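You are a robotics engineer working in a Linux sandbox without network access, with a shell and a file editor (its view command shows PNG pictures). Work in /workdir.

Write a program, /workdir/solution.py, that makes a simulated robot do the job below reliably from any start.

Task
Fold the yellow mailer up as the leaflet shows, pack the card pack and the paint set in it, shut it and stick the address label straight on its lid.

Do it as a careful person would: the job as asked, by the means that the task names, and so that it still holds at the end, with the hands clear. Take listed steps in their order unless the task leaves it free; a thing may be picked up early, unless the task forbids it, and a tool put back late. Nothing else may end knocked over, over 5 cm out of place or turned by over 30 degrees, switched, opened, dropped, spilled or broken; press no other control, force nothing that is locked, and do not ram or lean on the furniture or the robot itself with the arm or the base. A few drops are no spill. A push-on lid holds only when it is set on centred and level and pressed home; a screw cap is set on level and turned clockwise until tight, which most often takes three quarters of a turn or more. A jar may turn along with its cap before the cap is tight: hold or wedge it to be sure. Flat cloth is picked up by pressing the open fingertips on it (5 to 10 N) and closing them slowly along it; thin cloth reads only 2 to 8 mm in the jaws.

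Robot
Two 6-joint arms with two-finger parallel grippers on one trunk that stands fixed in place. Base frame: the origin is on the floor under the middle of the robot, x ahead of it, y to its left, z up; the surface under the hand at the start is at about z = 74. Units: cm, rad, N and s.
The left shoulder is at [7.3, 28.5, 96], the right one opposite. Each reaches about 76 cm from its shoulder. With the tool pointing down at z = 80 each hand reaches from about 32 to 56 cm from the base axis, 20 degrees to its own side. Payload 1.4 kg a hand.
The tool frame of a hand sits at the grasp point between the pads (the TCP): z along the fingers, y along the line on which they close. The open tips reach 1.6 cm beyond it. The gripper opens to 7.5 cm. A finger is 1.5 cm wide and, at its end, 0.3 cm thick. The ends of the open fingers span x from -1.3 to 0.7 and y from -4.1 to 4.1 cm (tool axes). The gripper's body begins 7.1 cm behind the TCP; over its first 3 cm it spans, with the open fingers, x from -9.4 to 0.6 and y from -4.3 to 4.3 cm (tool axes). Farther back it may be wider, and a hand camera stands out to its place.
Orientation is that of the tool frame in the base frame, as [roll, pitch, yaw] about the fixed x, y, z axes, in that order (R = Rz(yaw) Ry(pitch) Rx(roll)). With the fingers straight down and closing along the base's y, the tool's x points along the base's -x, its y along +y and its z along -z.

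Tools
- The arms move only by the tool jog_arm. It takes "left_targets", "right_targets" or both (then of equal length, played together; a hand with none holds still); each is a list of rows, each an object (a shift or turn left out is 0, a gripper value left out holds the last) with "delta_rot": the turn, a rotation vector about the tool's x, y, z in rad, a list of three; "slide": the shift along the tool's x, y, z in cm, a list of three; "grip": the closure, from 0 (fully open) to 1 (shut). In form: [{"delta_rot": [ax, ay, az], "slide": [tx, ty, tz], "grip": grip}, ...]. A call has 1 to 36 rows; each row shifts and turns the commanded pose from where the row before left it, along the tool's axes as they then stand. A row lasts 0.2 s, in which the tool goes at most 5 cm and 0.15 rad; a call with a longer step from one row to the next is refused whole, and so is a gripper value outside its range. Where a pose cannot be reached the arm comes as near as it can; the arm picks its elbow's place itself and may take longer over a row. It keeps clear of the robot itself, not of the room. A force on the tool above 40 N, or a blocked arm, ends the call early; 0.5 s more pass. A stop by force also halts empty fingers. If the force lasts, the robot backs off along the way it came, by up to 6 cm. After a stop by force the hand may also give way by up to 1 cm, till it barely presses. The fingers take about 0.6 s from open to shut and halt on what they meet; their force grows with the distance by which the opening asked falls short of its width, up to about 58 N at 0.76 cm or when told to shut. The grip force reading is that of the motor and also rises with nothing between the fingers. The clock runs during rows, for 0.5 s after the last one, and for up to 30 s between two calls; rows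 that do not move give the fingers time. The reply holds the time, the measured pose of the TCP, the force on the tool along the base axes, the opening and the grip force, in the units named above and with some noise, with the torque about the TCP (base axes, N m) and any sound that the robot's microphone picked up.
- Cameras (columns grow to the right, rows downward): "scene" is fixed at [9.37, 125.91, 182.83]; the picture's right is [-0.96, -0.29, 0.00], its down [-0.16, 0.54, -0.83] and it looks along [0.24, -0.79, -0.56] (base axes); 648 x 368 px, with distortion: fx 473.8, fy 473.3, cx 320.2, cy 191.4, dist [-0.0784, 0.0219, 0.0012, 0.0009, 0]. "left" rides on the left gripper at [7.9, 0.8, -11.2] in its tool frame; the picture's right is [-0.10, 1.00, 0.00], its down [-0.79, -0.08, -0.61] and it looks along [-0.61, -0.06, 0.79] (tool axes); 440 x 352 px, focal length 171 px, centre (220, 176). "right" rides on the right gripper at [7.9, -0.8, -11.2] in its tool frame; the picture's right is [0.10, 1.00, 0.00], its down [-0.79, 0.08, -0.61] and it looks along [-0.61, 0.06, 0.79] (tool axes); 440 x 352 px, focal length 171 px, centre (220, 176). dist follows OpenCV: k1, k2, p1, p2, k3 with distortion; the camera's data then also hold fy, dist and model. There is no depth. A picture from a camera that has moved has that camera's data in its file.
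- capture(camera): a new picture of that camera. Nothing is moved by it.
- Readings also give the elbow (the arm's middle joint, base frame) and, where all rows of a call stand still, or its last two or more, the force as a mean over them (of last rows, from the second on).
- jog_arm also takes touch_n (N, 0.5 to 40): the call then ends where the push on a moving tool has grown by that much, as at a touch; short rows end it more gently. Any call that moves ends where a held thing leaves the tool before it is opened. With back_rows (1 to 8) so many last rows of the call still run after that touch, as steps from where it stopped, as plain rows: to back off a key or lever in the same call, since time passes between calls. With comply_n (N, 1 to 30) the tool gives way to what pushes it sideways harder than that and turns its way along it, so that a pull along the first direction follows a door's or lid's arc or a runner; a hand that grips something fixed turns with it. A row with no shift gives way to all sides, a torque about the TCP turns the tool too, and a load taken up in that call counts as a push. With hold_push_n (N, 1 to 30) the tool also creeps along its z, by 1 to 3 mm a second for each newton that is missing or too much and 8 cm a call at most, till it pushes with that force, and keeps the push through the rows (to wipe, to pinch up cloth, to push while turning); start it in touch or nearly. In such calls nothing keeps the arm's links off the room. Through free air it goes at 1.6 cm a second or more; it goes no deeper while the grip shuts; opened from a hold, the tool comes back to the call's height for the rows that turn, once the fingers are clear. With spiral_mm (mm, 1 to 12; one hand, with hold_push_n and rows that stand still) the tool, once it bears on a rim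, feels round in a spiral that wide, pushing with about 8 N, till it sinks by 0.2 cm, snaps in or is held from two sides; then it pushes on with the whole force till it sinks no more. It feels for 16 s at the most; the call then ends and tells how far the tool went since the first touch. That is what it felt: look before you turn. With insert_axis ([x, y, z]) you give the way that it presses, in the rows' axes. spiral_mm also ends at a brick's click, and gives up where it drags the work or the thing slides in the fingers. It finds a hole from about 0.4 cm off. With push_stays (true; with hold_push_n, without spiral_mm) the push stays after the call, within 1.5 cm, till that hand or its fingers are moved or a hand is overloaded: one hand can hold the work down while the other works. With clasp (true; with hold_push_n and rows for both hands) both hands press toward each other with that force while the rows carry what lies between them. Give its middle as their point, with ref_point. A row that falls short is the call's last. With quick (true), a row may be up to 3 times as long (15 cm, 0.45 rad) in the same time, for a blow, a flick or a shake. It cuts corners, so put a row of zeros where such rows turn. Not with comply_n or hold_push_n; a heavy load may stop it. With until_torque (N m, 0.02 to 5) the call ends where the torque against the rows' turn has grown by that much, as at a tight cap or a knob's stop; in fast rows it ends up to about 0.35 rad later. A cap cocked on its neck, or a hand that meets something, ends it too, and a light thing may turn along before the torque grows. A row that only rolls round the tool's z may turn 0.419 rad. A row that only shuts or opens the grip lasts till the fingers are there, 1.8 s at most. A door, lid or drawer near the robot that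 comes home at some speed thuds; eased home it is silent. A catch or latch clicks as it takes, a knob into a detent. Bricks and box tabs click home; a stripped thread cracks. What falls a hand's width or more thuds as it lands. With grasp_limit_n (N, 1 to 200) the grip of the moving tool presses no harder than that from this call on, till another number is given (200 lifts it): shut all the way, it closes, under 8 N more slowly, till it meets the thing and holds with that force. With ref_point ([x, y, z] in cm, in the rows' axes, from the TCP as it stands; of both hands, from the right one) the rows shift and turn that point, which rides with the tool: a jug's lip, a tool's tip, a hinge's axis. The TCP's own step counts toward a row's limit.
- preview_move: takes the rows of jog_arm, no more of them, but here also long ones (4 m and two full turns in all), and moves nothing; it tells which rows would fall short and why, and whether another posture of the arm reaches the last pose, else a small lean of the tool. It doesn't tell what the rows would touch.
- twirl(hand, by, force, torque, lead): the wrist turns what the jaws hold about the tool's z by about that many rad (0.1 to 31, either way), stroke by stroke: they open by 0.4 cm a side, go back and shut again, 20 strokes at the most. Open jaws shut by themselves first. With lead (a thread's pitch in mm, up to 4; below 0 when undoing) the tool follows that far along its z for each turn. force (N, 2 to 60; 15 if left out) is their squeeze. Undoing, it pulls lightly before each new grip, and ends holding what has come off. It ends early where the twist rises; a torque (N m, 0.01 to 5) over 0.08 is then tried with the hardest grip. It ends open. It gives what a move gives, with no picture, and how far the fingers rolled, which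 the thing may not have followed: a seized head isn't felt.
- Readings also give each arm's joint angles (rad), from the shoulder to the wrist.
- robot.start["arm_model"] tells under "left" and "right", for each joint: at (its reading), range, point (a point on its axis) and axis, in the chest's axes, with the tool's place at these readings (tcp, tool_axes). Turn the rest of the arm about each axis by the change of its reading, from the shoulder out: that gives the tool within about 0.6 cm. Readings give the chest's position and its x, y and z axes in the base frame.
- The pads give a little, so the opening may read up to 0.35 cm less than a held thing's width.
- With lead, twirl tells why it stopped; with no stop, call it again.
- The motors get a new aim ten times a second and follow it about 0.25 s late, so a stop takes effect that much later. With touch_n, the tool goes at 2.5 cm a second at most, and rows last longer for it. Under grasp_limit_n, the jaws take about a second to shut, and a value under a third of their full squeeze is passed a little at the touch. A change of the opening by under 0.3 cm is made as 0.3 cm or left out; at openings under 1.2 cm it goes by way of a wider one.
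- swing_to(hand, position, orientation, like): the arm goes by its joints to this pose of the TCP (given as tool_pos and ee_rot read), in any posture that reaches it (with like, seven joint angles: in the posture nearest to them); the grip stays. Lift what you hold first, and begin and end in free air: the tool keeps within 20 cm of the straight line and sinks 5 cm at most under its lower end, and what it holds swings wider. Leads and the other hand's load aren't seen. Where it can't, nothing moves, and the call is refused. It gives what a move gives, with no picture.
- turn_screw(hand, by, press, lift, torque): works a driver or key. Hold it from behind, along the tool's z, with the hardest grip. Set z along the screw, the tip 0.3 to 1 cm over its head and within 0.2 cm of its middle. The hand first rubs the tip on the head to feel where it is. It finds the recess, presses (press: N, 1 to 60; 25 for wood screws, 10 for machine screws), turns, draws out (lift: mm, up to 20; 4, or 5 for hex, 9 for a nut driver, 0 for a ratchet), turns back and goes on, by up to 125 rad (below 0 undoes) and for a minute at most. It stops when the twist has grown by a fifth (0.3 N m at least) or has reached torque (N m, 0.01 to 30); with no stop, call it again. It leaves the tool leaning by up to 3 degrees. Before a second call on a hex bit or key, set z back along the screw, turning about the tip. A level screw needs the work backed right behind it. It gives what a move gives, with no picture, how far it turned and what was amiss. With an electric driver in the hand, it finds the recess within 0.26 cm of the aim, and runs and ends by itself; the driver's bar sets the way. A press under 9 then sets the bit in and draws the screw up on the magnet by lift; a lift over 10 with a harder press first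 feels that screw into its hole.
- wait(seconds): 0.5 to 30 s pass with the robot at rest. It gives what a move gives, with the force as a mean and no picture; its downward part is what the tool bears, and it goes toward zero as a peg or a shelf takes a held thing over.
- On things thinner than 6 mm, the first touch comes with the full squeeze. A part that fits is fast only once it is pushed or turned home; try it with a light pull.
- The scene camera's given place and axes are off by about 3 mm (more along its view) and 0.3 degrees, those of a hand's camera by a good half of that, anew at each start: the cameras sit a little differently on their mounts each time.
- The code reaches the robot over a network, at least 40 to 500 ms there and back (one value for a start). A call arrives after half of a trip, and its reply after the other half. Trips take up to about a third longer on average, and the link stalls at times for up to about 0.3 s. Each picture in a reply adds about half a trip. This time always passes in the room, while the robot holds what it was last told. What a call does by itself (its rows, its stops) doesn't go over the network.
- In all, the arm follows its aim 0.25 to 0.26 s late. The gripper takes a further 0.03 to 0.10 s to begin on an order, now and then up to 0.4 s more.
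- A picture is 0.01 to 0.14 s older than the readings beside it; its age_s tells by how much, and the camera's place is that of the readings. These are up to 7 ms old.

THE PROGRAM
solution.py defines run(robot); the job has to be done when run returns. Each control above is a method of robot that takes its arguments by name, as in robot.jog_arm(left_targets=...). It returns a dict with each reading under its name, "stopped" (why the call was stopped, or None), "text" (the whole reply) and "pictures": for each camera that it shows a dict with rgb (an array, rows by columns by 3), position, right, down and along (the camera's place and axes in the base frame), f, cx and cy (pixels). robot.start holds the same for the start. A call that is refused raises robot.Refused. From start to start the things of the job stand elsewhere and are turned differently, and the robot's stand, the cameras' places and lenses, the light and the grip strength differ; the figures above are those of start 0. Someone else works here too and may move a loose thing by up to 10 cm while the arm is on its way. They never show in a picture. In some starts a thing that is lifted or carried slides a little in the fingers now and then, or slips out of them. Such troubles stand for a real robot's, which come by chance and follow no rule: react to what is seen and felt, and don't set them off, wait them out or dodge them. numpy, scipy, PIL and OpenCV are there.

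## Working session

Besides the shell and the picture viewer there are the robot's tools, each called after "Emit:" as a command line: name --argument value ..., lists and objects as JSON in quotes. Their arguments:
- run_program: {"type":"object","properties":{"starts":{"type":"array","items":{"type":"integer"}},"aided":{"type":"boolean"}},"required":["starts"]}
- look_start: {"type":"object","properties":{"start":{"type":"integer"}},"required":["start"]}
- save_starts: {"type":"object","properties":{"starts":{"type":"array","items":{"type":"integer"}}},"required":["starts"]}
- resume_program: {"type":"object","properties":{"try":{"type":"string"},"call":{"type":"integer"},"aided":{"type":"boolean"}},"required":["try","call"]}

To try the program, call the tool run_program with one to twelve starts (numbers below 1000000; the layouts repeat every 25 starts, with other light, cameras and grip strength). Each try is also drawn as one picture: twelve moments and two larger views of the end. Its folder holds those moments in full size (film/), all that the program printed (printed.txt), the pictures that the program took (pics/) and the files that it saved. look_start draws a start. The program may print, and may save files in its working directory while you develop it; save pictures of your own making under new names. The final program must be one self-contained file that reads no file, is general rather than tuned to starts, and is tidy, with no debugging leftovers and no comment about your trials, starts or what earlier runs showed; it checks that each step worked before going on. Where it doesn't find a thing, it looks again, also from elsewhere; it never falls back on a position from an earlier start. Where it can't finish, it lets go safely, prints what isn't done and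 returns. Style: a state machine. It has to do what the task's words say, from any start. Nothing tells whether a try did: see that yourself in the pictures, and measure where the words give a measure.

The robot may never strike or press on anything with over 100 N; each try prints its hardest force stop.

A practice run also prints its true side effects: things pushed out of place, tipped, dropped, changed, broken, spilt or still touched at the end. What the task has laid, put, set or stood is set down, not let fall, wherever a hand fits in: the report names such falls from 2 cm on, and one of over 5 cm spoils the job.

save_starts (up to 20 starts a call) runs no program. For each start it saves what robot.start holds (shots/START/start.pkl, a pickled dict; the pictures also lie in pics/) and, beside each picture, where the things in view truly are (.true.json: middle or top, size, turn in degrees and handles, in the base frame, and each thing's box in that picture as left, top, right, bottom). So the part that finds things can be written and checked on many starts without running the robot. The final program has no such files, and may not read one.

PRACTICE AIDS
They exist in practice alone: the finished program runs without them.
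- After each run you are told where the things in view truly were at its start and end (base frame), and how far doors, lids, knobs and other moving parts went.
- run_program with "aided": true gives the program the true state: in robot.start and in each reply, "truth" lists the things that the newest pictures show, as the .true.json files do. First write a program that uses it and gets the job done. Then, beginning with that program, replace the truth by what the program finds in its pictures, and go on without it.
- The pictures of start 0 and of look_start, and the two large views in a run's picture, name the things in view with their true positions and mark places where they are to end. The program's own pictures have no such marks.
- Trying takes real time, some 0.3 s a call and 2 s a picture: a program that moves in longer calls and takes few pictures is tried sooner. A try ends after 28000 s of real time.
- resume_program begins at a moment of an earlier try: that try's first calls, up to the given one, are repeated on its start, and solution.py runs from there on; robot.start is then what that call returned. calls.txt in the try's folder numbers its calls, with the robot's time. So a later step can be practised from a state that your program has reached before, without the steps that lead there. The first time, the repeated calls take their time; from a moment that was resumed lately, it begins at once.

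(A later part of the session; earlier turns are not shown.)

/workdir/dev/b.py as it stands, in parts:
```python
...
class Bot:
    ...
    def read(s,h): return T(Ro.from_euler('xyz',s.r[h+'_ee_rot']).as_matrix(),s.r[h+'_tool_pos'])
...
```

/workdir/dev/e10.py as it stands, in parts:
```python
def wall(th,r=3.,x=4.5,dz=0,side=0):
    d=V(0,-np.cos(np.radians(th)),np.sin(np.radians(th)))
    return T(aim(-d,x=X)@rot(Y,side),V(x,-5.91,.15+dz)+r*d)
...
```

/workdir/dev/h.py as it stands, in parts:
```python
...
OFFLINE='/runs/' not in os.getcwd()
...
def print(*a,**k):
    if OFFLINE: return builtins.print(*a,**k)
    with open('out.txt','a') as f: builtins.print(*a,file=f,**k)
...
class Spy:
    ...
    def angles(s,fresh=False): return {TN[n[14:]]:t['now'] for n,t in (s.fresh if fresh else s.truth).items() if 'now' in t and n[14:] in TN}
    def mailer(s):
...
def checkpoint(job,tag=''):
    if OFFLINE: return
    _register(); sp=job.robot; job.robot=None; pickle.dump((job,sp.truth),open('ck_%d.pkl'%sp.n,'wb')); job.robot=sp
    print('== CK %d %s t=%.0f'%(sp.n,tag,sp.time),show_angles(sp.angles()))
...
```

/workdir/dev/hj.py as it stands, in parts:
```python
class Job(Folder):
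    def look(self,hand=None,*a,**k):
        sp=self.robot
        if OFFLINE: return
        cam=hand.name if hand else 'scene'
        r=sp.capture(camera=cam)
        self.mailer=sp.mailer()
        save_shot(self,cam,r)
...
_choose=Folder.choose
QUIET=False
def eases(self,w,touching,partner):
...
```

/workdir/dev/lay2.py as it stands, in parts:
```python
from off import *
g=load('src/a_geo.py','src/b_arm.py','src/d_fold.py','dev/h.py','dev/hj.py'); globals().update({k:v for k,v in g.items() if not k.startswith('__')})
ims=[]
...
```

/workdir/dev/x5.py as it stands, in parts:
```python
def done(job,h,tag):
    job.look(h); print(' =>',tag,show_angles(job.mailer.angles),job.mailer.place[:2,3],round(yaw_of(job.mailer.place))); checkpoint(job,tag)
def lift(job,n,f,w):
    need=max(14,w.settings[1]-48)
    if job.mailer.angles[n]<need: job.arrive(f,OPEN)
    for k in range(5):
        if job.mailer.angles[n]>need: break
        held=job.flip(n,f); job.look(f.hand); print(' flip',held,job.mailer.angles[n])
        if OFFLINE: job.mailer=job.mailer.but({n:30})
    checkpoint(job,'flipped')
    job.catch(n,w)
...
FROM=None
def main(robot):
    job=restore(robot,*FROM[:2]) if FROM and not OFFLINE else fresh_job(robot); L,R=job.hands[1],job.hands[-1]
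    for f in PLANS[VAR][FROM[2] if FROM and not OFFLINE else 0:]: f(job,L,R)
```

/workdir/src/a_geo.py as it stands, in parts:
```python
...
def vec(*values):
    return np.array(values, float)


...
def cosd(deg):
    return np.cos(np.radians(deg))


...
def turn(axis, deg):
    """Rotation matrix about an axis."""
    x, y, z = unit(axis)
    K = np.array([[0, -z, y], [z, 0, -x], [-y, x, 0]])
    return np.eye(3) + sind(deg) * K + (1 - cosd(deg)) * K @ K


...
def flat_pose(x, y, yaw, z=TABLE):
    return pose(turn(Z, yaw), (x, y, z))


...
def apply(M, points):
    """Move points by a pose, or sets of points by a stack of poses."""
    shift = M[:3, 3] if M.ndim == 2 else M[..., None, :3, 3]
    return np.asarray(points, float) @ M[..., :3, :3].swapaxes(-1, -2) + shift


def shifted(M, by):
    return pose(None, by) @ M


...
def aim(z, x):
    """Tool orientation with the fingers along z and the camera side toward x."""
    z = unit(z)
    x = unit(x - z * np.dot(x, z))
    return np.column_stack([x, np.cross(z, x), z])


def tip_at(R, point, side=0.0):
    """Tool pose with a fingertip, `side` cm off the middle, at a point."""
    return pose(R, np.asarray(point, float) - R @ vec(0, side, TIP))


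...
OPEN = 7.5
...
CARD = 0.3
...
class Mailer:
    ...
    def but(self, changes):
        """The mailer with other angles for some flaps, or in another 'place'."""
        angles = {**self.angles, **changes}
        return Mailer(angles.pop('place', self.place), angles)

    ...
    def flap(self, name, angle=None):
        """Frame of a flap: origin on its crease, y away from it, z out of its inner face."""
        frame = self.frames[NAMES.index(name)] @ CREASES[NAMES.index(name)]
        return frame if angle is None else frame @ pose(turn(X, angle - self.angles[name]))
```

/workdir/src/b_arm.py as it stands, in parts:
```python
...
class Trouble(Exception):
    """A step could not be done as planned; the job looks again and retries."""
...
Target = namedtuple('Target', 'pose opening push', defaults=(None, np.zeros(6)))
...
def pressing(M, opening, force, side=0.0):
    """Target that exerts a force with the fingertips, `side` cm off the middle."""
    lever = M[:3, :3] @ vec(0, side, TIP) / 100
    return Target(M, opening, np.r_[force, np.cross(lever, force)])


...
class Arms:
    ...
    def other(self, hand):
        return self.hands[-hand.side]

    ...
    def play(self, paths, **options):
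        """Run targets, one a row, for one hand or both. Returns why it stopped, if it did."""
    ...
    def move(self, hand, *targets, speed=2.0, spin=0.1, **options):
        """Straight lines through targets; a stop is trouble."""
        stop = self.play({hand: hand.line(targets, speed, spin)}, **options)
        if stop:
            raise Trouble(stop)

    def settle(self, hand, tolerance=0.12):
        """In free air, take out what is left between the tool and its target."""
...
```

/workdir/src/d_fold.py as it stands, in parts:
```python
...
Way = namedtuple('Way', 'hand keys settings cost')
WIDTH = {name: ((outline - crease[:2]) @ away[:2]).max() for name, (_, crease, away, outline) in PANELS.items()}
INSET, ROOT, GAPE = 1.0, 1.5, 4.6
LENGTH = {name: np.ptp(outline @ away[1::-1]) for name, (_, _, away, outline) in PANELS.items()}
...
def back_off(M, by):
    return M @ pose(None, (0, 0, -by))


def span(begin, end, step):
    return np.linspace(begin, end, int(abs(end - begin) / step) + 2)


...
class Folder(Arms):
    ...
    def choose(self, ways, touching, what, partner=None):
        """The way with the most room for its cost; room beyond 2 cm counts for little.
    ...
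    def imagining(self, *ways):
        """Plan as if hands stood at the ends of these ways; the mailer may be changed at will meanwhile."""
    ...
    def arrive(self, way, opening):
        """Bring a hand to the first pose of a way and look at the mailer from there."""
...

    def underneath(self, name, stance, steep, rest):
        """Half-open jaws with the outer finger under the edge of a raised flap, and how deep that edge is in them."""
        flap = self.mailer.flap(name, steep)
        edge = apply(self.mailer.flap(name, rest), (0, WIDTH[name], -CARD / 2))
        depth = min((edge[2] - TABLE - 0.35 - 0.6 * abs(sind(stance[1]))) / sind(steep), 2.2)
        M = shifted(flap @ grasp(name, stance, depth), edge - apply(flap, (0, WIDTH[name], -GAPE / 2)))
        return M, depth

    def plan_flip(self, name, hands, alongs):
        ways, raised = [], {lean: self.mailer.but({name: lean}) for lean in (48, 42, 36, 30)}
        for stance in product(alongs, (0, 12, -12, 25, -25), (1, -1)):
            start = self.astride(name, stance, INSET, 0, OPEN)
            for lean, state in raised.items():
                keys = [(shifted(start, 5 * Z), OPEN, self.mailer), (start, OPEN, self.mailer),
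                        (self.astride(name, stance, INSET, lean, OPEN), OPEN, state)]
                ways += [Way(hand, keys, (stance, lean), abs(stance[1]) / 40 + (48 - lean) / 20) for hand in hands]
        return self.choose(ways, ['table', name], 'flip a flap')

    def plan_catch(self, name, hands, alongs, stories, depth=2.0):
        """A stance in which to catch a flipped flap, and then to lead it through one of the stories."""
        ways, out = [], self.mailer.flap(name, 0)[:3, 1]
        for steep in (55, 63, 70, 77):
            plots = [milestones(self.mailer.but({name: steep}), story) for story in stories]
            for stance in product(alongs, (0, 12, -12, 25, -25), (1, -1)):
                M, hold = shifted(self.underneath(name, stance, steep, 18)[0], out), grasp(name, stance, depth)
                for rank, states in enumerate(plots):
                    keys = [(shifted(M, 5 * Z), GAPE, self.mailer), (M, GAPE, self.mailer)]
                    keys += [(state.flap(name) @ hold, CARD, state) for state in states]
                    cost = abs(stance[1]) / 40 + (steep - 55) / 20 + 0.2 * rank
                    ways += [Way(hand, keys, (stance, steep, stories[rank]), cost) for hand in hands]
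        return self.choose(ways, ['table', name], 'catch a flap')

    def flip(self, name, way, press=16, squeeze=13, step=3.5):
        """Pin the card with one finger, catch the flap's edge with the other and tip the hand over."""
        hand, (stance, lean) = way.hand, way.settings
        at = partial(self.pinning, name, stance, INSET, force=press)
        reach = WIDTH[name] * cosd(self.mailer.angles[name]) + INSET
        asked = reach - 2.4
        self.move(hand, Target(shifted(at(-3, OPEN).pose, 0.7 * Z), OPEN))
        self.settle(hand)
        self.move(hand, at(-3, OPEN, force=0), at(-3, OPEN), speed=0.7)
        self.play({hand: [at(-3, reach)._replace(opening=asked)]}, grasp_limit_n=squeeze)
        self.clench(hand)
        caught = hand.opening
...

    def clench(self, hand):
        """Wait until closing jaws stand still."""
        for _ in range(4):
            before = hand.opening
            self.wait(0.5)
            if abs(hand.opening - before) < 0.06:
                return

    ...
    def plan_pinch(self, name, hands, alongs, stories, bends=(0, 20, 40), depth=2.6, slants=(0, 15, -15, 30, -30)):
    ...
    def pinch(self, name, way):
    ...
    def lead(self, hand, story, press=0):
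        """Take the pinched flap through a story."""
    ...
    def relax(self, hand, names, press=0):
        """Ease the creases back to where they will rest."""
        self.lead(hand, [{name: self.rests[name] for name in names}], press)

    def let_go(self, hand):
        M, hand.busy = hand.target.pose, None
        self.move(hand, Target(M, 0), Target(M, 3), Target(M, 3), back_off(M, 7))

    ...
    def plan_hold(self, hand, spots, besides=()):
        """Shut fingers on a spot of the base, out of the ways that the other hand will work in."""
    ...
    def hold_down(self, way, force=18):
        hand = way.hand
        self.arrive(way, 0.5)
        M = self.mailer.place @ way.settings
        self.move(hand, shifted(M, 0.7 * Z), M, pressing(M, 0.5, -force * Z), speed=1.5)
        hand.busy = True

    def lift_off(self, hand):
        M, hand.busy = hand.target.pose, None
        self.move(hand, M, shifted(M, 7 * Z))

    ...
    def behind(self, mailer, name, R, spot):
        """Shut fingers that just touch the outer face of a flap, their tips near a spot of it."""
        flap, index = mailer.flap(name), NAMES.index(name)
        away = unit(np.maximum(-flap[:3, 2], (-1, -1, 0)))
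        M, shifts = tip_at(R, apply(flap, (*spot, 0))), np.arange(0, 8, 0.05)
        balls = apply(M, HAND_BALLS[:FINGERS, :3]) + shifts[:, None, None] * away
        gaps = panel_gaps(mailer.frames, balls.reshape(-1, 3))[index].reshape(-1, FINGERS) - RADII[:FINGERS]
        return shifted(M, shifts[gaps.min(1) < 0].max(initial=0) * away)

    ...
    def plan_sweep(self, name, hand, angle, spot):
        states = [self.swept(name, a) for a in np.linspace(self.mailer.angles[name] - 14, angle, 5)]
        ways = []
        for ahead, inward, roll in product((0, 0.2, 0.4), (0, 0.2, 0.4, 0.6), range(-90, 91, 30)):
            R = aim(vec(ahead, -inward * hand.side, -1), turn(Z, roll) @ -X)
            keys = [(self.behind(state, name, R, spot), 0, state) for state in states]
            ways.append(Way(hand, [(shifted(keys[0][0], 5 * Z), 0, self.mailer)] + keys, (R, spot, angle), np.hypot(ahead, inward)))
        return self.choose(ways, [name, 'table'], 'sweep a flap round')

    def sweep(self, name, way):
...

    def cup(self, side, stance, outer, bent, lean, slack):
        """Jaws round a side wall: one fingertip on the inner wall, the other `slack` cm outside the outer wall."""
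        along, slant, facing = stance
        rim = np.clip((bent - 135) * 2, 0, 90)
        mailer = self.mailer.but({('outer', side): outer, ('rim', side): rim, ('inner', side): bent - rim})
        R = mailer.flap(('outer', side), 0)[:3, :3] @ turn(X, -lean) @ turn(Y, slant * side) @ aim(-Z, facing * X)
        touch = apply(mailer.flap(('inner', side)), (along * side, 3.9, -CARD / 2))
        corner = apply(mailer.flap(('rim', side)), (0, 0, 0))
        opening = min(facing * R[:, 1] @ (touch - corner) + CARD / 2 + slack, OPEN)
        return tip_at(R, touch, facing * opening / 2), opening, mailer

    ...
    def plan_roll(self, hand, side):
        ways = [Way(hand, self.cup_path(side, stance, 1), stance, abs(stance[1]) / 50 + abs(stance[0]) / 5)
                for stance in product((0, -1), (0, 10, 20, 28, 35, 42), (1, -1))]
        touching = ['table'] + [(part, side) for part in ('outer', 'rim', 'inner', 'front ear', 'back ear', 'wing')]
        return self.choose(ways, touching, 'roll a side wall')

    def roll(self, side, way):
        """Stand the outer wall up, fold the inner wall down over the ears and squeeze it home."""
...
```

View /workdir/v/a.png

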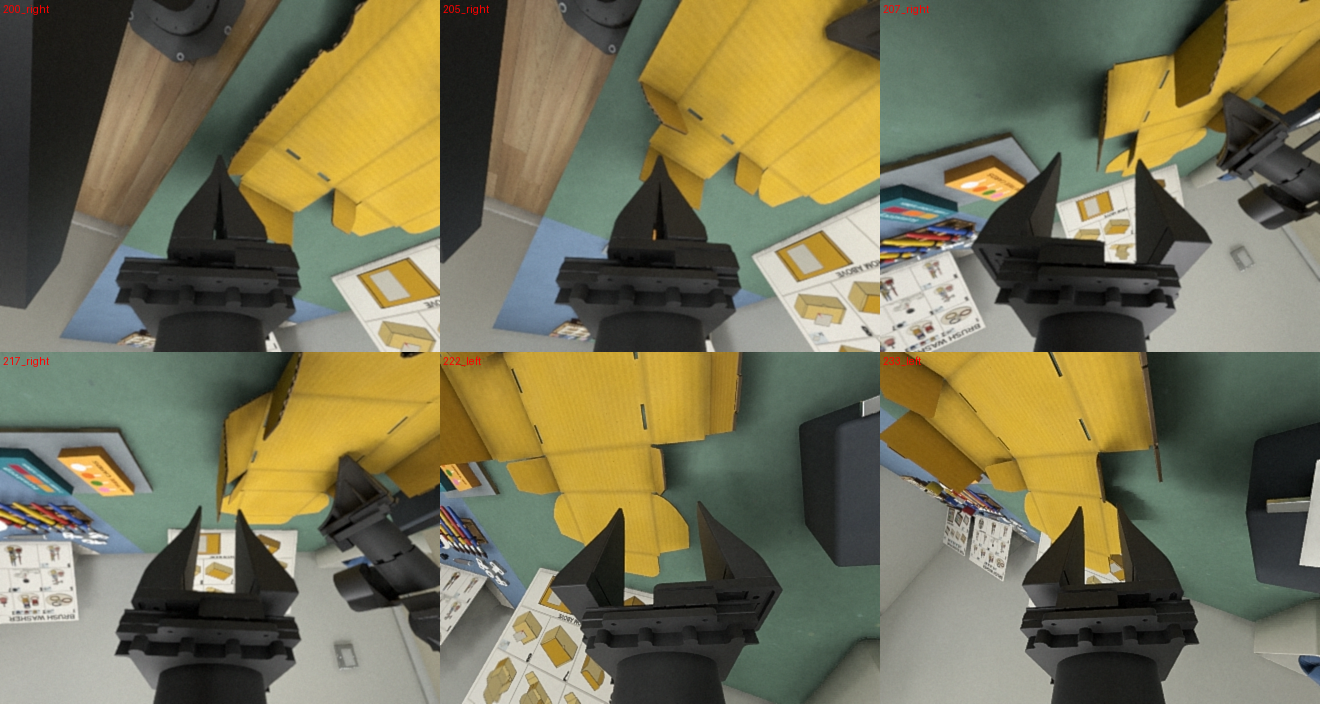

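```bash
cd /workdir; cp -r src dev/src_bak2; python3 - <<'E'
s=open('src/d_fold.py').read()
a=s.index("    def underneath("); b=s.index("    def clench(")
s=s[:a]+'''    def plan_flip(self, name, hands, alongs):
        ways = []
        for lean in (48, 42, 36, 30):
            raised, folded = self.mailer.but({name: lean}), self.mailer.but({name: lean + 85})
            for stance in product(alongs, (0, 12, -12, 25, -25), (1, -1)):
                at = partial(self.astride, name, stance, INSET)
                keys = [(shifted(at(0, OPEN), 6 * Z), OPEN, self.mailer), (at(0, OPEN), OPEN, self.mailer),
                        (at(lean, OPEN), OPEN, raised), (at(lean, NIP), NIP, folded)]
                ways += [Way(hand, keys, (stance, lean), abs(stance[1]) / 40 + (48 - lean) / 20) for hand in hands]
        return self.choose(ways, ['table', name], 'flip a flap')

    def flip(self, name, way):
        """Pin the card with one finger, catch the flap's edge with the other and tip the hand over.

        Once the flap stands steeply enough its edge slides up the finger, and the jaws fold it right over."""
        hand, (stance, lean) = way.hand, way.settings
        rest = self.mailer.angles[name]
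        inset = INSET if rest > 8 else min(INSET, (OPEN - WIDTH[name]) / 2 + 0.1)
        at = partial(self.pinning, name, stance, inset)
        reach = WIDTH[name] * cosd(rest) + inset
        asked = max(reach - 2.4, NIP)
        self.move(hand, Target(shifted(at(-3, OPEN).pose, 0.7 * Z), OPEN))
        self.settle(hand)
        self.move(hand, at(-3, OPEN, force=0), at(-3, OPEN), speed=0.7)
        self.play({hand: [at(-3, reach)._replace(opening=asked)]}, grasp_limit_n=13)
        self.clench(hand)
        caught = hand.opening
        self.play({hand: [at(a, max(caught - a / 35, asked))._replace(opening=asked) for a in span(0, lean, 3.5)]})
        while NIP < asked > hand.opening - 0.35:
            hand.target, asked = hand.target._replace(opening=asked), max(asked - 2, NIP)
            self.move(hand, at(lean, asked), speed=0.5)
        hand.target = hand.target._replace(opening=hand.opening)
        self.move(hand, at(lean - 12, OPEN, force=4), Target(shifted(at(5, OPEN).pose, 6 * Z)), spin=0.14)

'''+s[b:]
s=s.replace("INSET, ROOT, GAPE = 1.0, 1.5, 4.6","INSET, ROOT, NIP = 1.0, 1.5, 1.3")
s=s.replace('''        M, shifts = tip_at(R, apply(flap, (*spot, 0))), np.arange(0, 8, 0.05)
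''','''        upright = abs(flap[2, 0]) < 0.5
        radius = spot[1] - 0.06 * max(90 - mailer.angles[name], 0) * upright
        M, shifts = tip_at(R, apply(flap, (spot[0], radius, 0))), np.arange(0, 8, 0.05)
''')
open('src/d_fold.py','w').write(s)
s=open('dev/x5.py').read()
a=s.index('def lift'); b=s.index('def main')
s=s[:a]+'''def s_flip(job,hs,n,A,need):
    f=job.plan_flip(n,hs,A); job.arrive(f,OPEN)
    for k in range(6):
        if job.mailer.angles[n]>need: break
        job.flip(n,f); job.look(f.hand); print(' flip',job.mailer.angles[n])
        if OFFLINE: job.mailer=job.mailer.but({n:65})
    checkpoint(job,'flipped')
def s_carry(job,hs,*p):
    w=job.plan_pinch('front',hs,[-4.5,4.5],[[{'place':flat_pose(*p)}]]); job.pinch('front',w); h=w.hand
    job.lead(h,w.settings[2],press=1); job.relax(h,['front'],1); job.let_go(h); done(job,h,'carried')
def plan_lift(job,h,s):
    n=('inner',s); o=('outer',s)
    return job.plan_pinch(n,[h],[0,2*s,-2*s],[[{o:45,n:a/2+20},{o:88,n:a-88}] for a in (128,120,112)],bends=(0,15,30),depth=3.5,slants=[s*a for a in (-15,0,15,30)])
def sweeps(s): return [('front',160,(-4*s,4.8),80),(('front ear',s),148,(-.4*s,4),76),(('back ear',s),152,(0,4),80)]
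def s_hold(job,h,s):
    ws=[]; o=job.other(h); Y=2.2 if job.mailer.angles['front']<80 else 0
    with job.imagining(job.plan_hold(o,[(-5*s,Y)])):
        for n,a,spot,need in sweeps(s):
            if job.mailer.angles[n]<need: ws+=[job.plan_sweep(n,h,a,spot)]; job.mailer=job.mailer.but({n:.58*a})
        ws+=[plan_lift(job,h,s)]
    job.hold_down(job.plan_hold(o,[(-x*s,Y) for x in (3,5,6.5)],ws),22); checkpoint(job,'held')
def s_sweeps(job,h,s):
    for n,a,spot,need in sweeps(s):
        for k in range(2):
            if job.mailer.angles[n]<need: job.sweep(n,job.plan_sweep(n,h,a,spot)); done(job,h,'swept')
def s_side(job,h,s):
    n=('inner',s); o=('outer',s); w=plan_lift(job,h,s); job.pinch(n,w)
    for c in w.settings[2]: job.lead(h,[c])
    job.relax(h,[n,o]); job.let_go(h); job.lift_off(job.other(h)); done(job,h,'lifted')
def s_hoist(job,h,s):
    e=('back ear',s)
    for k in range(4):
        for b in (93,85,75,65,55)[3*(k==0):]:
            try: w=job.plan_pinch(e,[h],[0,s],[[{'back':b}]],bends=(0,10,20),depth=3.2,slants=[-s*a for a in (0,10,20,30,40,50)])
            except Trouble: continue
            if w.cost<3: break
        job.pinch(e,w); job.lead(h,[{'back':b}],press=5)
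        if b>90: break
        job.relax(h,['back',e],2); job.let_go(h); done(job,h,'hoisted')
    job.lead(h,[{'back':93}],press=12); checkpoint(job,'back up')
def s_roll(job,h,s):
    job.roll(s,job.plan_roll(h,s)); o=job.other(h)
    if o.busy: job.let_go(o)
    done(job,h,'rolled')
    if OFFLINE: job.mailer=job.mailer.but({(p,s):90 for p in ('outer','rim','inner','front ear','back ear')})
PLAN=[eval('lambda j,L,R:'+c) for c in """s_flip(j,[L,R],'front',[-4.5,4.5,-7,7],45);s_carry(j,[L,R],39.5,0,-90)
s_flip(j,[R],('back ear',1),[0,1,-1],50);s_flip(j,[L],('back ear',-1),[0,1,-1],50);s_flip(j,[R],('inner',1),[0,2,-2],55);s_flip(j,[L],('inner',-1),[0,2,-2],55)
s_hold(j,R,1);s_sweeps(j,R,1);s_side(j,R,1);s_hold(j,L,-1);s_sweeps(j,L,-1);s_side(j,L,-1)
s_hoist(j,L,-1);s_roll(j,R,1);s_roll(j,L,-1)""".replace('\\n',';').split(';')]
PLANS={0:PLAN}
FROM=None
'''+s[b:]
open('dev/x5.py','w').write(s)
s=open('dev/hj.py').read()
s=s.replace("        r=sp.capture(camera=cam)\n","        if cam!='scene' and BOTH: sp.capture(camera='scene')\n        r=sp.capture(camera=cam)\n").replace("QUIET=False","QUIET=False; BOTH=True")
open('dev/hj.py','w').write(s)
E
cd dev; ./o x5.py | cut -c1-150
```

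```text
 > flip a flap left ((4.5, 0, 1), 30) cost 1.5 k3 fr/body:3.1 j4:3.5
 flip 0.0
 > pinch a flap left (at 4.5 5.0 slant -0 f1, 85, ()) cost 0.7 k1 table/finger0:3.6 ba/finger0:3.9
 => carried fr=65 [39.5  0. ] -90
 > flip a flap right ((-1, 25, 1), 36) cost 1.8 k3 Rbe/body:3.3 reach:3.4
 flip 0.0
 > flip a flap left ((1, -25, -1), 36) cost 1.8 k3 Lbe/body:3.3 reach:3.4
 flip 0.0
 > flip a flap right ((2, 12, 1), 48) cost 1.1 k3 Rfe/cam:2.1 table/body:4.1
 flip 0.0
 > flip a flap left ((-2, -25, -1), 48) cost 2.8 k1 feeder/finger9:0.6 Lfe/finger4:2.8
 flip 0.0
 > hold the mailer down left xy -5.8 2.2 yaw -113 tilt 31 cost 2.0 k1 Lbe/body:1.3 table/body:6.6
 > sweep a flap round right (yaw -88 tilt 16, (-4, 4.8), 160) cost 0.9 k5 other:3.1 Rfe/finger0:4.3
 > sweep a flap round right (yaw 180 tilt 0, (-0.4, 4), 148) cost 0.9 k1 fr/finger5:1.9 trunk/cam:3.2
 > sweep a flap round right (yaw 150 tilt 0, (0, 4), 152) cost 0.8 k5 reach:2.2 ba/finger0:2.6
 > pinch a flap right (at 0.8 4.1 slant 30 f1, 80, (Ro=45 Ri=76, Ro=88 Ri=24)) cost 1.8 k4 other:2.1 Rr/finger0:3.2
 > hold the mailer down left xy -3.8 2.2 yaw -90 tilt 31 cost 2.2 k1 Lbe/body:1.0 other:2.3
 > sweep a flap round right (yaw -88 tilt 16, (-4, 4.8), 160) cost 1.0 k4 other:2.4 Rfe/finger2:4.2
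 => swept fr=93 Rbe=65 Ri=65 Lbe=65 Li=65 [39.5  0. ] -90
 > sweep a flap round right (yaw 180 tilt 0, (-0.4, 4), 148) cost 0.9 k1 fr/finger5:1.9 trunk/cam:3.2
 => swept fr=93 Rfe=86 Rbe=65 Ri=65 Lbe=65 Li=65 [39.5  0. ] -90
 > sweep a flap round right (yaw 150 tilt 0, (0, 4), 152) cost 0.8 k5 reach:2.2 ba/finger0:2.6
 => swept fr=93 Rfe=86 Rbe=88 Ri=65 Lbe=65 Li=65 [39.5  0. ] -90
 > pinch a flap right (at 0.8 4.1 slant 30 f1, 80, (Ro=45 Ri=76, Ro=88 Ri=24)) cost 1.8 k4 other:2.3 Rr/finger0:3.2
 => lifted fr=93 Rfe=86 Rbe=88 Ro=44 Ri=41 Lbe=65 Li=65 [39.5  0. ] -90
 > hold the mailer down right xy 5.0 0.0 yaw -60 tilt 0 cost 4.1 k1 Rfe/finger4:3.0 table/body:9.0
 > sweep a flap round left (yaw -121 tilt 11, (0.4, 4), 148) cost 1.4 k2 Li/finger5:1.6 feeder/finger12:2.0
 > sweep a flap round left (yaw 180 tilt 22, (0, 4), 152) cost 1.1 k5 ba/finger0:2.4 other:2.6
  best [ 1.1  0.4  2.1 -2.3 -3.7  3.2 -3. ] left (at -2.8 4.1 slant -30 f-1, 65, (Lo=45 Li=76, Lo=88 Li=24)) other:-3.7 Lr/finger0:3.2
TROUBLE no room to pinch a flap
cpu 14.134406566619873
```

```bash
cd /workdir; python3 - <<'E'
s=open('src/d_fold.py').read()
a=s.index("    def cup(self")
s=s[:a]+'''    def cup(self, side, stance, outer, bent, radius, lean, slack):
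        """Jaws round a side wall: one fingertip on the inner wall, the other `slack` cm outside the outer wall."""
        along, slant, facing, _ = stance
        rim = np.clip((bent - 135) * 2, 0, 90)
        mailer = self.mailer.but({('outer', side): outer, ('rim', side): rim, ('inner', side): bent - rim})
        R = mailer.flap(('outer', side), 0)[:3, :3] @ turn(X, -lean) @ turn(Y, slant * side) @ aim(-Z, facing * X)
        touch = apply(mailer.flap(('inner', side)), (along * side, radius, -CARD / 2))
        corner = apply(mailer.flap(('rim', side)), (0, 0, 0))
        opening = np.clip(facing * R[:, 1] @ (touch - corner) + CARD / 2 + slack, 0.6, OPEN)
        return tip_at(R, touch, facing * opening / 2), opening, mailer

    def cup_path(self, side, stance, step):
        outer, lean = self.mailer.angles['outer', side], stance[3]
        bent = self.mailer.angles['rim', side] + self.mailer.angles['inner', side]
        stages = [(outer, bent - 26, 3.7, lean, 0), (outer + 8, max(bent, 85), 2.4, lean, 0), (58, 88, 3.0, 25, 1.5),
                  (91, 88, 3.6, 35, 1), (91, 112, 3.9, 15, 0.8), (91, 140, 3.9, 0, 0), (91, 180, 3.9, 0, 0)]
        keys = [self.cup(side, stance, *(vec(*a) * (1 - t) + vec(*b) * t))
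                for a, b in zip(stages, stages[1:]) for t in np.arange(0, 1, step)] + [self.cup(side, stance, *stages[-1])]
        return [(back_off(keys[0][0], 5), keys[0][1], self.mailer)] + keys

    def plan_roll(self, hand, side):
        ways = [Way(hand, self.cup_path(side, stance, 1), stance, stance[1] / 50 + abs(stance[0]) / 5 + (25 - stance[3]) / 30)
                for stance in product((0, -1), (20, 28, 35, 42), (side,), (25, 12, 0))]
        touching = ['table'] + [(part, side) for part in ('outer', 'rim', 'inner', 'front ear', 'back ear')]
        return self.choose(ways, touching, 'roll a side wall')

    def roll(self, side, way):
        """Stand the outer wall up, fold the inner wall down over the ears and squeeze it home."""
        hand = way.hand
        self.arrive(way, way.keys[0][1])
        keys, targets = self.cup_path(side, way.settings, 0.25), []
        for i, (M, opening, mailer) in enumerate(keys):
            force = mailer.flap(('inner', side))[:3, :3] @ vec(0, 1, 1.5) if i < 14 else -2 * mailer.flap(('outer', side), 0)[:3, 1]
            targets.append(pressing(M, opening, force * (i > 3)))
        for i in range(0, len(targets), 2):
            self.move(hand, *targets[i:i + 2], grasp_limit_n=15)
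        M = keys[-1][0]
        if hand.opening < 3:
            self.move(hand, Target(M, 0), grasp_limit_n=45)
            self.move(hand, pressing(M, 0, -12 * Z), pressing(M, 0, -12 * Z))
        self.move(hand, Target(M, hand.opening), Target(M, 5))
        self.move(hand, back_off(M, 8))
'''
open('src/d_fold.py','w').write(s)
s=open('dev/x5.py').read()
s=s.replace("        ws+=[plan_lift(job,h,s)]\n","").replace("    job.hold_down(job.plan_hold(o,[(-x*s,Y) for x in (3,5,6.5)],ws),22); checkpoint(job,'held')","""        if job.mailer.angles['back']>70 or OFFLINE and job.mailer.angles['outer',-s]>80: ws+=[job.plan_roll(h,s)]
    job.hold_down(job.plan_hold(o,[(-x*s,Y) for x in (3,5,6.5)],ws),22); checkpoint(job,'held')""")
s=s.replace("s_hold(j,R,1);s_sweeps(j,R,1);s_side(j,R,1);s_hold(j,L,-1);s_sweeps(j,L,-1);s_side(j,L,-1)","s_hold(j,R,1);s_sweeps(j,R,1);j.lift_off(L);s_hold(j,L,-1);s_sweeps(j,L,-1);j.lift_off(R)").replace("s_roll(j,R,1);s_roll","s_roll(j,R,1);s_hold(j,L,-1);s_roll")
s=s.replace("    if o.busy: job.let_go(o)\n","    if o.busy: (job.lift_off if o.busy is True else job.let_go)(o)\n")
s=s.replace("PLANS={0:PLAN}","PLANS={0:PLAN,1:PLAN}")
open('dev/x5.py','w').write(s)
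E
cd dev; ./o x5.py | cut -c1-150 | tail -n +20
```

```text
 > sweep a flap round right (yaw 180 tilt 0, (-0.4, 4), 148) cost 0.9 k1 fr/finger5:1.9 trunk/cam:3.2
 => swept fr=93 Rfe=86 Rbe=65 Ri=65 Lbe=65 Li=65 [39.5  0. ] -90
 > sweep a flap round right (yaw -151 tilt 11, (0, 4), 152) cost 0.9 k5 ba/finger0:2.5 reach:2.9
 => swept fr=93 Rfe=86 Rbe=88 Ri=65 Lbe=65 Li=65 [39.5  0. ] -90
 > hold the mailer down right xy 5.8 0.0 yaw -67 tilt 31 cost 2.8 k1 Rfe/finger4:0.5 table/body:6.6
 > sweep a flap round left (yaw 180 tilt 0, (0.4, 4), 148) cost 0.9 k1 fr/finger5:1.9 trunk/cam:3.2
 > sweep a flap round left (yaw -150 tilt 0, (0, 4), 152) cost 0.8 k5 reach:2.2 other:2.3
 > hold the mailer down right xy 3.4 -0.4 yaw -122 tilt 23 cost 2.3 k2 Rfe/body:1.1 other:1.4
 > sweep a flap round left (yaw 180 tilt 11, (0.4, 4), 148) cost 1.0 k5 fr/finger2:2.0 other:4.9
 => swept fr=93 Rfe=86 Rbe=88 Ri=65 Lfe=86 Lbe=65 Li=65 [39.5  0. ] -90
 > sweep a flap round left (yaw -150 tilt 0, (0, 4), 152) cost 0.8 k5 other:2.0 reach:2.2
 => swept fr=93 Rfe=86 Rbe=88 Ri=65 Lfe=86 Lbe=88 Li=65 [39.5  0. ] -90
 > pinch a flap left (at 0.0 3.9 slant -0 f-1, 88.16, (ba=65)) cost 2.5 k3 table/cam:0.3 Lfe/finger7:1.0
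 => hoisted fr=93 ba=31 Rfe=86 Rbe=88 Ri=65 Lfe=86 Lbe=88 Li=65 [39.5  0. ] -90
  best [ 3.   3.1  3.  -0.1  2.5] left (at 0.8 4.0 slant 30 f-1, 88.16, (ba=93)) Lfe/finger4:-0.1 table/cam:0.0
 > pinch a flap left (at 0.8 4.0 slant 30 f-1, 88.16, (ba=85)) cost 2.4 k3 Lfe/finger4:0.9 table/cam:2.5
 => hoisted fr=93 ba=42 Rfe=86 Rbe=88 Ri=65 Lfe=86 Lbe=88 Li=65 [39.5  0. ] -90
 > pinch a flap left (at 1.0 3.9 slant 40 f-1, 88.16, (ba=93)) cost 3.0 k3 Lfe/finger2:0.5 table/cam:2.7
 > pinch a flap left (at 0.8 4.0 slant 30 f-1, 108.16, (ba=85)) cost 2.0 k3 Lfe/finger4:1.5 table/cam:2.4
 => hoisted fr=93 ba=42 Rfe=86 Rbe=88 Ri=65 Lfe=86 Lbe=88 Li=65 [39.5  0. ] -90
 > pinch a flap left (at 1.0 3.9 slant 40 f-1, 88.16, (ba=93)) cost 3.0 k3 Lfe/finger2:0.5 table/cam:2.7
 > pinch a flap left (at 0.8 4.0 slant 30 f-1, 108.16, (ba=85)) cost 2.0 k3 Lfe/finger4:1.5 table/cam:2.4
 => hoisted fr=93 ba=42 Rfe=86 Rbe=88 Ri=65 Lfe=86 Lbe=88 Li=65 [39.5  0. ] -90
Traceback (most recent call last):
  File "/workdir/dev/offrun.py", line 3, in <module>
    g=load(*sys.argv[1:]); st=int(os.environ.get('ST',1)); g['TRUTH']=truth(st); g['VAR']=int(os.environ.get('VAR',0)); t=time.time(); g['run'](Fake(g
                                                                                                                                       ~~~~~~~~^^^^^^^
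  File "sol", line 992, in run
  File "sol", line 1084, in main
  File "<string>", line 1, in <lambda>
  File "sol", line 1070, in s_hoist
  File "sol", line 770, in lead
TypeError: cannot unpack non-iterable NoneType object
```

```bash
cd /workdir; python3 - <<'E'
s=open('src/d_fold.py').read()
s=s.replace("product((0, 0.2, 0.4), (0, 0.2, 0.4, 0.6), range(-90, 91, 30))","product((0, 0.2, 0.4, 0.6), (0, 0.2, 0.4, 0.6), range(-90, 91, 30))")
open('src/d_fold.py','w').write(s)
s=open('dev/x5.py').read()
s=s.replace("j.lift_off(L);s_hold(j,L,-1);s_sweeps(j,L,-1);j.lift_off(R)","j.lift_off(L);VAR==1 and s_lead(j,L,('back ear',-1))").replace("s_hold(j,L,-1);s_roll","s_hold(j,L,-1);s_sweeps(j,L,-1);s_roll")
s=s.replace("def plan_lift","""def s_lead(job,h,n):
    w=job.plan_pinch(n,[h],[0],[[{n:a}] for a in (145,138)],bends=(20,)); job.pinch(n,w)
    job.lead(h,w.settings[2],press=5); job.relax(h,[n],3); job.let_go(h); done(job,h,'led')
def plan_lift""")
s=s.replace("if w.cost<3: break","if w.cost<3.1: break")
open('dev/x5.py','w').write(s)
E
cd dev; ./o x5.py | cut -c1-150 | tail -n +24; VAR=1 ./o x5.py | cut -c1-150 | tail -n +24 | head -3
```

```text
 > pinch a flap left (at -0.7 4.0 slant 10 f-1, 65, (ba=65)) cost 2.7 k0 j4:0.3 reach:0.6
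 => hoisted fr=93 ba=31 Rfe=86 Rbe=88 Ri=65 Lbe=65 Li=65 [39.5  0. ] -90
 > pinch a flap left (at 0.8 4.0 slant 30 f-1, 65.0, (ba=93)) cost 3.2 k3 table/cam:0.1 fr/body:0.7
 > pinch a flap left (at 0.8 4.0 slant 30 f-1, 65.0, (ba=85)) cost 1.3 k3 Li/cam:2.0 table/cam:2.3
 => hoisted fr=93 ba=42 Rfe=86 Rbe=88 Ri=65 Lbe=65 Li=65 [39.5  0. ] -90
 > pinch a flap left (at 1.0 3.9 slant 40 f-1, 85.0, (ba=93)) cost 1.7 k3 fr/finger10:2.0 table/cam:2.7
 > roll a side wall right (0, 35, 1, 25) cost 1.9 k7 fr/finger7:1.6 other:4.3
 => rolled fr=93 ba=93 Rfe=86 Rbe=88 Ri=65 Lbe=85 Li=65 [39.5  0. ] -90
 > hold the mailer down right xy 5.4 -0.4 yaw 5 tilt 23 cost 4.5 k1 Rr/finger7:0.9 table/body:7.7
 > sweep a flap round left (yaw 154 tilt 29, (0.4, 4), 148) cost 2.3 k5 fr/finger4:1.0 other:1.0
  best [ 2.   1.   3.1  4.4  2.9  2.2 -0.9 -0.2] left (0, 42, -1, 25) other:-0.9 fr/finger4:1.9
TROUBLE no room to roll a side wall
cpu 18.4923415184021
  best [ 4.3  2.   2.5 -1.   1.5] left (at -0.8 4.6 slant -30 f-1, 85, (Lbe=138)) reach:-1.0 fr/cam:-0.9
TROUBLE no room to pinch a flap
cpu 15.523066520690918
```

```bash
cd /workdir; python3 - <<'E'
s=open('src/d_fold.py').read()
s=s.replace('''        self.move(hand, Target(M, hand.opening), Target(M, 5))
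        self.move(hand, back_off(M, 8))
''','''        self.move(hand, pressing(M, 0, -5 * Z))
        hand.busy = True
''')
open('src/d_fold.py','w').write(s)
s=open('dev/x5.py').read()
s=s.replace("    if o.busy: (job.lift_off if o.busy is True else job.let_go)(o)\n","    job.let_go(o)\n").replace("s_hold(j,L,-1);s_sweeps(j,L,-1);s_roll(j,L,-1)","s_sweeps(j,L,-1);s_roll(j,L,-1);j.let_go(L);done(j,L,'box')").replace(";VAR==1 and s_lead(j,L,('back ear',-1))","")
s=s.replace("    done(job,h,'rolled')\n    if OFFLINE","    done(job,h,'rolled')\n    if job.mailer.angles['inner',s]>120: raise Trouble('stop')\n    if OFFLINE")
open('dev/x5.py','w').write(s)
E
cd dev; ./o x5.py | cut -c1-150 | tail -n 6; cd ..; dev/mk dev/x5.py
```

```text
 > sweep a flap round left (yaw -121 tilt 16, (0.4, 4), 148) cost 1.9 k4 Lbe/finger1:1.2 other:3.7
 => swept fr=93 ba=93 Rfe=90 Rbe=90 Ro=90 Rr=90 Ri=90 Lfe=86 Lbe=85 Li=65 [39.5  0. ] -90
 > roll a side wall left (0, 35, -1, 12) cost 2.6 k1 feeder/finger5:1.3 Li/body:5.5
 => rolled fr=93 ba=93 Rfe=90 Rbe=90 Ro=90 Rr=90 Ri=90 Lfe=86 Lbe=85 Li=65 [39.5  0. ] -90
 => box fr=93 ba=93 Rfe=90 Rbe=90 Ro=90 Rr=90 Ri=90 Lfe=90 Lbe=90 Lo=90 Lr=90 Li=90 [39.5  0. ] -90
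cpu 18.247211933135986
```

Emit:
run_program --starts '[1]' --aided true

```text
start 1: the program ran to its end; ended at 82 s after 68 calls; force stops 1, the hardest at 40 N; side effects: none; picture: runs/035_start1/film.png
truly, at the start (base frame, cm): yellow mailer middle [36.7, 1.4, 74.1], turned -88.0 degrees; card pack middle [44.5, -31.8, 76.0], turned -172.0 degrees; yellow mailer inside top [37.1, 1.4, 74.3], turned -88.0 degrees; paint set middle [45.1, -41.8, 76.0], turned -179.0 degrees; address label middle [42.7, 30.3, 81.5], turned -73.0 degrees; yellow mailer left front ear middle [27.6, 12.8, 74.1], turned to -0.0 degrees (shut 90.0, open 0.0); yellow mailer left outer wall middle [36.4, 13.8, 74.1], turned to -0.0 degrees (shut 90.0, open 0.0); yellow mailer left wall top middle [36.3, 17.2, 74.1], turned to 0.0 degrees (shut 90.0, open 0.0); yellow mailer front wall middle [27.8, 1.2, 74.1], turned to 0.0 degrees (shut 90.0, open 0.0); yellow mailer left inner wall middle [36.2, 20.5, 74.1], turned to 0.0 degrees (shut 90.0, open 0.0); yellow mailer left back ear middle [45.2, 13.3, 74.1], turned to 0.0 degrees (shut 90.0, open 0.0); yellow mailer back wall middle [45.7, 1.7, 74.1], turned to -0.0 degrees (shut 90.0, open 0.0); yellow mailer right inner wall middle [37.2, -17.7, 74.1], turned to 0.0 degrees (shut 90.0, open 0.0); yellow mailer right wall top middle [37.1, -14.3, 74.1], turned to 0.0 degrees (shut 90.0, open 0.0); yellow mailer right front ear middle [28.2, -10.4, 74.1], turned to -0.0 degrees (shut 90.0, open 0.0); yellow mailer right outer wall middle [37.1, -11.0, 74.1], turned to -0.0 degrees (shut 90.0, open 0.0)
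truly, at the end (base frame, cm): yellow mailer middle [37.7, 1.1, 74.2], turned -88.0 degrees; card pack middle [44.5, -31.8, 76.0], turned -172.0 degrees; yellow mailer inside top [38.1, 1.1, 74.3], turned -88.0 degrees; paint set middle [45.1, -41.8, 76.0], turned -179.0 degrees; address label middle [42.7, 30.3, 81.5], turned -73.0 degrees; yellow mailer front wall middle [29.1, 0.8, 75.4], turned to 25.4 degrees (shut 90.0, open 0.0); yellow mailer left front ear middle [28.8, 12.4, 75.4], turned to 0.0 degrees (shut 90.0, open 0.0); yellow mailer left outer wall middle [37.3, 13.5, 74.2], turned to 0.4 degrees (shut 90.0, open 0.0); yellow mailer left wall top middle [37.2, 16.9, 74.2], turned to -0.1 degrees (shut 90.0, open 0.0); yellow mailer right front ear middle [29.5, -10.8, 75.4], turned to -0.0 degrees (shut 90.0, open 0.0); yellow mailer left inner wall middle [37.1, 20.2, 74.2], turned to -0.0 degrees (shut 90.0, open 0.0); yellow mailer back wall middle [46.7, 1.4, 74.2], turned to -0.0 degrees (shut 90.0, open 0.0); yellow mailer right outer wall middle [38.1, -11.3, 74.2], turned to 0.3 degrees (shut 90.0, open 0.0); yellow mailer left back ear middle [46.2, 13.0, 74.2], turned to 0.2 degrees (shut 90.0, open 0.0); yellow mailer right wall top middle [38.2, -14.7, 74.2], turned to -0.2 degrees (shut 90.0, open 0.0); yellow mailer right back ear middle [46.9, -10.2, 74.2], turned to 0.2 degrees (shut 90.0, open 0.0)
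truly, parts that move: yellow mailer left front ear turns from 90 (shut) to 0 (open) degrees: -0 at the start, -0 to -0 on the way, 0 at the end; yellow mailer left outer wall turns from 90 (shut) to 0 (open) degrees: -0 at the start, -0 to 0.5 on the way, 0.4 at the end; yellow mailer left wall top turns from 90 (shut) to 0 (open) degrees: 0 at the start, -0.1 to 0 on the way, -0.1 at the end; yellow mailer front wall turns from 90 (shut) to 0 (open) degrees: 0 at the start, 0 to 57.8 on the way, 25.4 at the end; yellow mailer left inner wall turns from 90 (shut) to 0 (open) degrees: 0 at the start, 0 to 0 on the way, -0 at the end; yellow mailer left back ear turns from 90 (shut) to 0 (open) degrees: 0 at the start, 0 to 0.2 on the way, 0.2 at the end; yellow mailer back wall turns from 90 (shut) to 0 (open) degrees: -0 at the start, -0 to 0.7 on the way, -0 at the end; yellow mailer right inner wall turns from 90 (shut) to 0 (open) degrees: 0 at the start, 0 to 0 on the way, -0 at the end
```

```bash
cd /workdir; cat runs/035_start1/out.txt | cut -c1-150 | head -64
```

```text
 > flip a flap left ((4.5, 0, 1), 30) cost 1.5 k3 fr/body:3.1 j4:3.5
#1 2s r [30.9 -6.4 19.5] m[0.07 -0.07 0.05] 0.2° F [-0 3 1] o7.50 
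#2 7s l [-4.6 -8.6 6.2] m[-0.07 0.1 -0.06] 0.4° F [-0 -0 1] o7.50 
#5 8s l [-4.6 -8.8 0.8] m[-0.11 0.07 0.01] 0.4° F [-1 1 2] o7.50 
#6 9s l [-4.7 -9 0.6] m[-0.19 -0.14 -0.17] 0.5° F [1 1 -0] o7.50 
#7 10s l [-4.5 -9 0.7] m[0.02 -0.19 -0.15] 0.3° F [-1 -0 -1] o7.50 
#8 11s l [-4.4 -8.8 0.8] m[0.14 0.02 -0.04] 0.3° F [1 -0 -1] o7.50 
#9 13s l [-4.4 -8.9 0.3] m[0.13 -0.11 0.2 ] 1.1° F [-2 -1 20] o7.50 
#10 14s l [-4.5 -8.5 0.3] m[0.03 -0.02 0.21] 0.7° F [-2 -1 16] o6.66 
#12 18s l [-4.2 -7.6 1.8] m[0.32 0 0.04] 0.5° F [1 1 15] o4.56 fr=9 
#13 19s l [-4.3 -6.8 1.3] m[0.24 -0.68 0.42] 1.5° F [-3 -5 18] o2.60 
#14 20s l [-4.2 -6.3 1 ] m[0.29 -0.7 0.4 ] 1.3° F [-0 -4 17] o1.41 
#15 23s l [-4.2 -8.7 6.3] m[0.28 0.08 -0.31] 0.2° F [2 3 -1] o7.46 
 flip 9.4
#18 24s l [-4.4 -8.7 1 ] m[0.14 -0 0.19] 0.2° F [-0 -0 0] o7.46 
#19 25s l [-4.6 -8.7 0.8] m[-0.05 -0.03 -0.02] 0.3° F [0 0 1] o7.46 
#20 27s l [-4.6 -8.7 0.3] m[-0.13 -0.07 0.23] 0.7° F [-0 2 20] o7.41 
#21 28s l [-4.7 -8.4 0.3] m[-0.22 -0.06 0.19] 0.9° F [-1 -1 19] o6.80 
#23 32s l [-4.6 -8.1 2.2] m[-0.07 -0.58 0.41] 1.0° F [-1 -3 16] o5.87 fr=40 |box 0.1 0.3 -0.1 0° t0 
#24 33s l [-4.4 -8.5 6.4] m[0.08 0.13 -0.26] 0.6° F [-0 1 -2] o7.50 fr=16 |box 0.1 0.3 0.0 0° t0 
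 flip 16.0
#27 35s l [-4.5 -8.6 0.5] m[0.03 0.09 -0.26] 0.4° F [-0 -0 1] o7.50 
#28 36s l [-4.9 -8.7 0.4] m[-0.38 -0.04 -0.39] 0.7° F [3 1 -2] o7.50 
#29 37s l [-4.7 -8.9 0.8] m[-0.21 -0.2 -0.03] 0.6° F [1 1 -1] o7.50 
#30 38s l [-4.5 -8.7 0.9] m[0.03 -0.07 0.08] 0.3° F [0 1 -0] o7.50 
#31 39s l [-4.4 -8.8 0.3] m[0.08 -0.14 0.23] 1.0° F [1 3 18] o7.46 
#32 40s l [-4.5 -8.5 0.3] m[0.05 -0.17 0.22] 0.6° F [-2 -1 16] o6.43 
#34 44s l [-4.4 -8.2 2.1] m[0.11 -0.88 0.43] 1.8° F [-3 -5 18] o5.50 fr=51 
#35 46s l [-4.4 -8.7 6.5] m[0.1 -0.02 -0.12] 0.3° F [2 1 -0] o7.49 fr=20 
 flip 20.5
#38 48s l [-4.5 -8.7 0.8] m[-0.03 -0.01 0.04] 0.1° F [1 1 0] o7.49 
#39 49s l [-4.6 -8.8 0.3] m[-0.13 -0.12 0.24] 0.7° F [-1 4 21] o7.45 
#40 50s l [-4.7 -8.4 0.3] m[-0.21 -0.12 0.22] 0.5° F [1 -1 20] o6.38 
#42 54s l [-4.5 -8 2.1] m[0.01 -0.71 0.42] 1.0° F [-2 -4 18] o5.35 fr=54 
#43 56s l [-4.6 -8.4 6.4] m[-0.07 0.23 -0.18] 0.4° F [3 4 -1] o7.49 fr=23 
 flip 23.1
#46 58s l [-4.6 -8.7 1 ] m[-0.07 -0.04 0.16] 0.1° F [-1 0 0] o7.49 
#47 59s l [-4.6 -8.7 0.8] m[-0.13 -0.09 -0.01] 0.4° F [-1 0 1] o7.49 
#48 59s l [-4.6 -8.7 0.7] m[-0.07 -0.03 -0.12] 0.1° F [-1 -1 1] o7.49 
#49 60s l [-4.5 -8.8 0.7] m[-0.02 -0.12 -0.13] 0.1° F [-2 -1 1] o7.49 
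#50 62s l [-4.6 -8.8 0.3] m[-0.07 -0.12 0.23] 0.7° F [-1 3 20] o7.43 
#51 63s l [-4.6 -8.4 0.3] m[-0.1 -0.18 0.21] 0.4° F [-3 -2 18] o6.45 
#54 67s l [-4.7 -8.5 1.4] m[-0.17 -1.23 -0.24] 13.8° F [0 0 1] o5.50 fr=37 stopped in row 8 (left hand): the force on the tool passed its limit at 40 
#55 69s l [-4 -8.4 6.1] m[0.46 0.2 -0.51] 1.7° F [3 3 0] o7.50 fr=24 |box 0.0 0.3 0.0 -0° t0  stops so far: 1, the hardest at 40 N
 flip 23.8
#58 70s l [-4.1 -8.3 0.5] m[0.35 0.37 -0.33] 1.3° F [-1 -1 2] o7.50  stops so far: 1, the hardest at 40 N
#59 71s l [-4.2 -8.4 0.5] m[0.28 0.21 -0.25] 0.8° F [-0 -0 -1] o7.50  stops so far: 1, the hardest at 40 N
#60 72s l [-4.3 -8.5 0.5] m[0.23 0.15 -0.27] 0.8° F [1 0 -1] o7.50  stops so far: 1, the hardest at 40 N
#61 73s l [-4.2 -8.5 0.7] m[0.26 0.14 -0.07] 0.7° F [1 0 -0] o7.50  stops so far: 1, the hardest at 40 N
#62 75s l [-4.2 -8.5 0.4] m[0.33 0.15 0.25] 1.4° F [-0 3 20] o7.45  stops so far: 1, the hardest at 40 N
#63 76s l [-4.3 -8.1 0.3] m[0.23 0.05 0.17] 0.6° F [-0 0 18] o6.50  stops so far: 1, the hardest at 40 N
#65 80s l [-4.1 -7.9 2 ] m[0.36 -0.56 0.28] 1.2° F [-2 -4 16] o5.19 fr=58  stops so far: 1, the hardest at 40 N
#66 82s l [-4.1 -8.6 6.5] m[0.37 0.03 -0.1 ] 0.8° F [4 2 -0] o7.48 fr=25  stops so far: 1, the hardest at 40 N
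 flip 25.4
== CK 68 flipped t=82 fr=25
  best [-0.8 -1.2  0.8  0.8  0.8] left (at -4.9 5.1 slant -15 f1, 65.4, ()) trunk/link0:-1.2 table/finger0:-0.2
TROUBLE no room to pinch a flap
```

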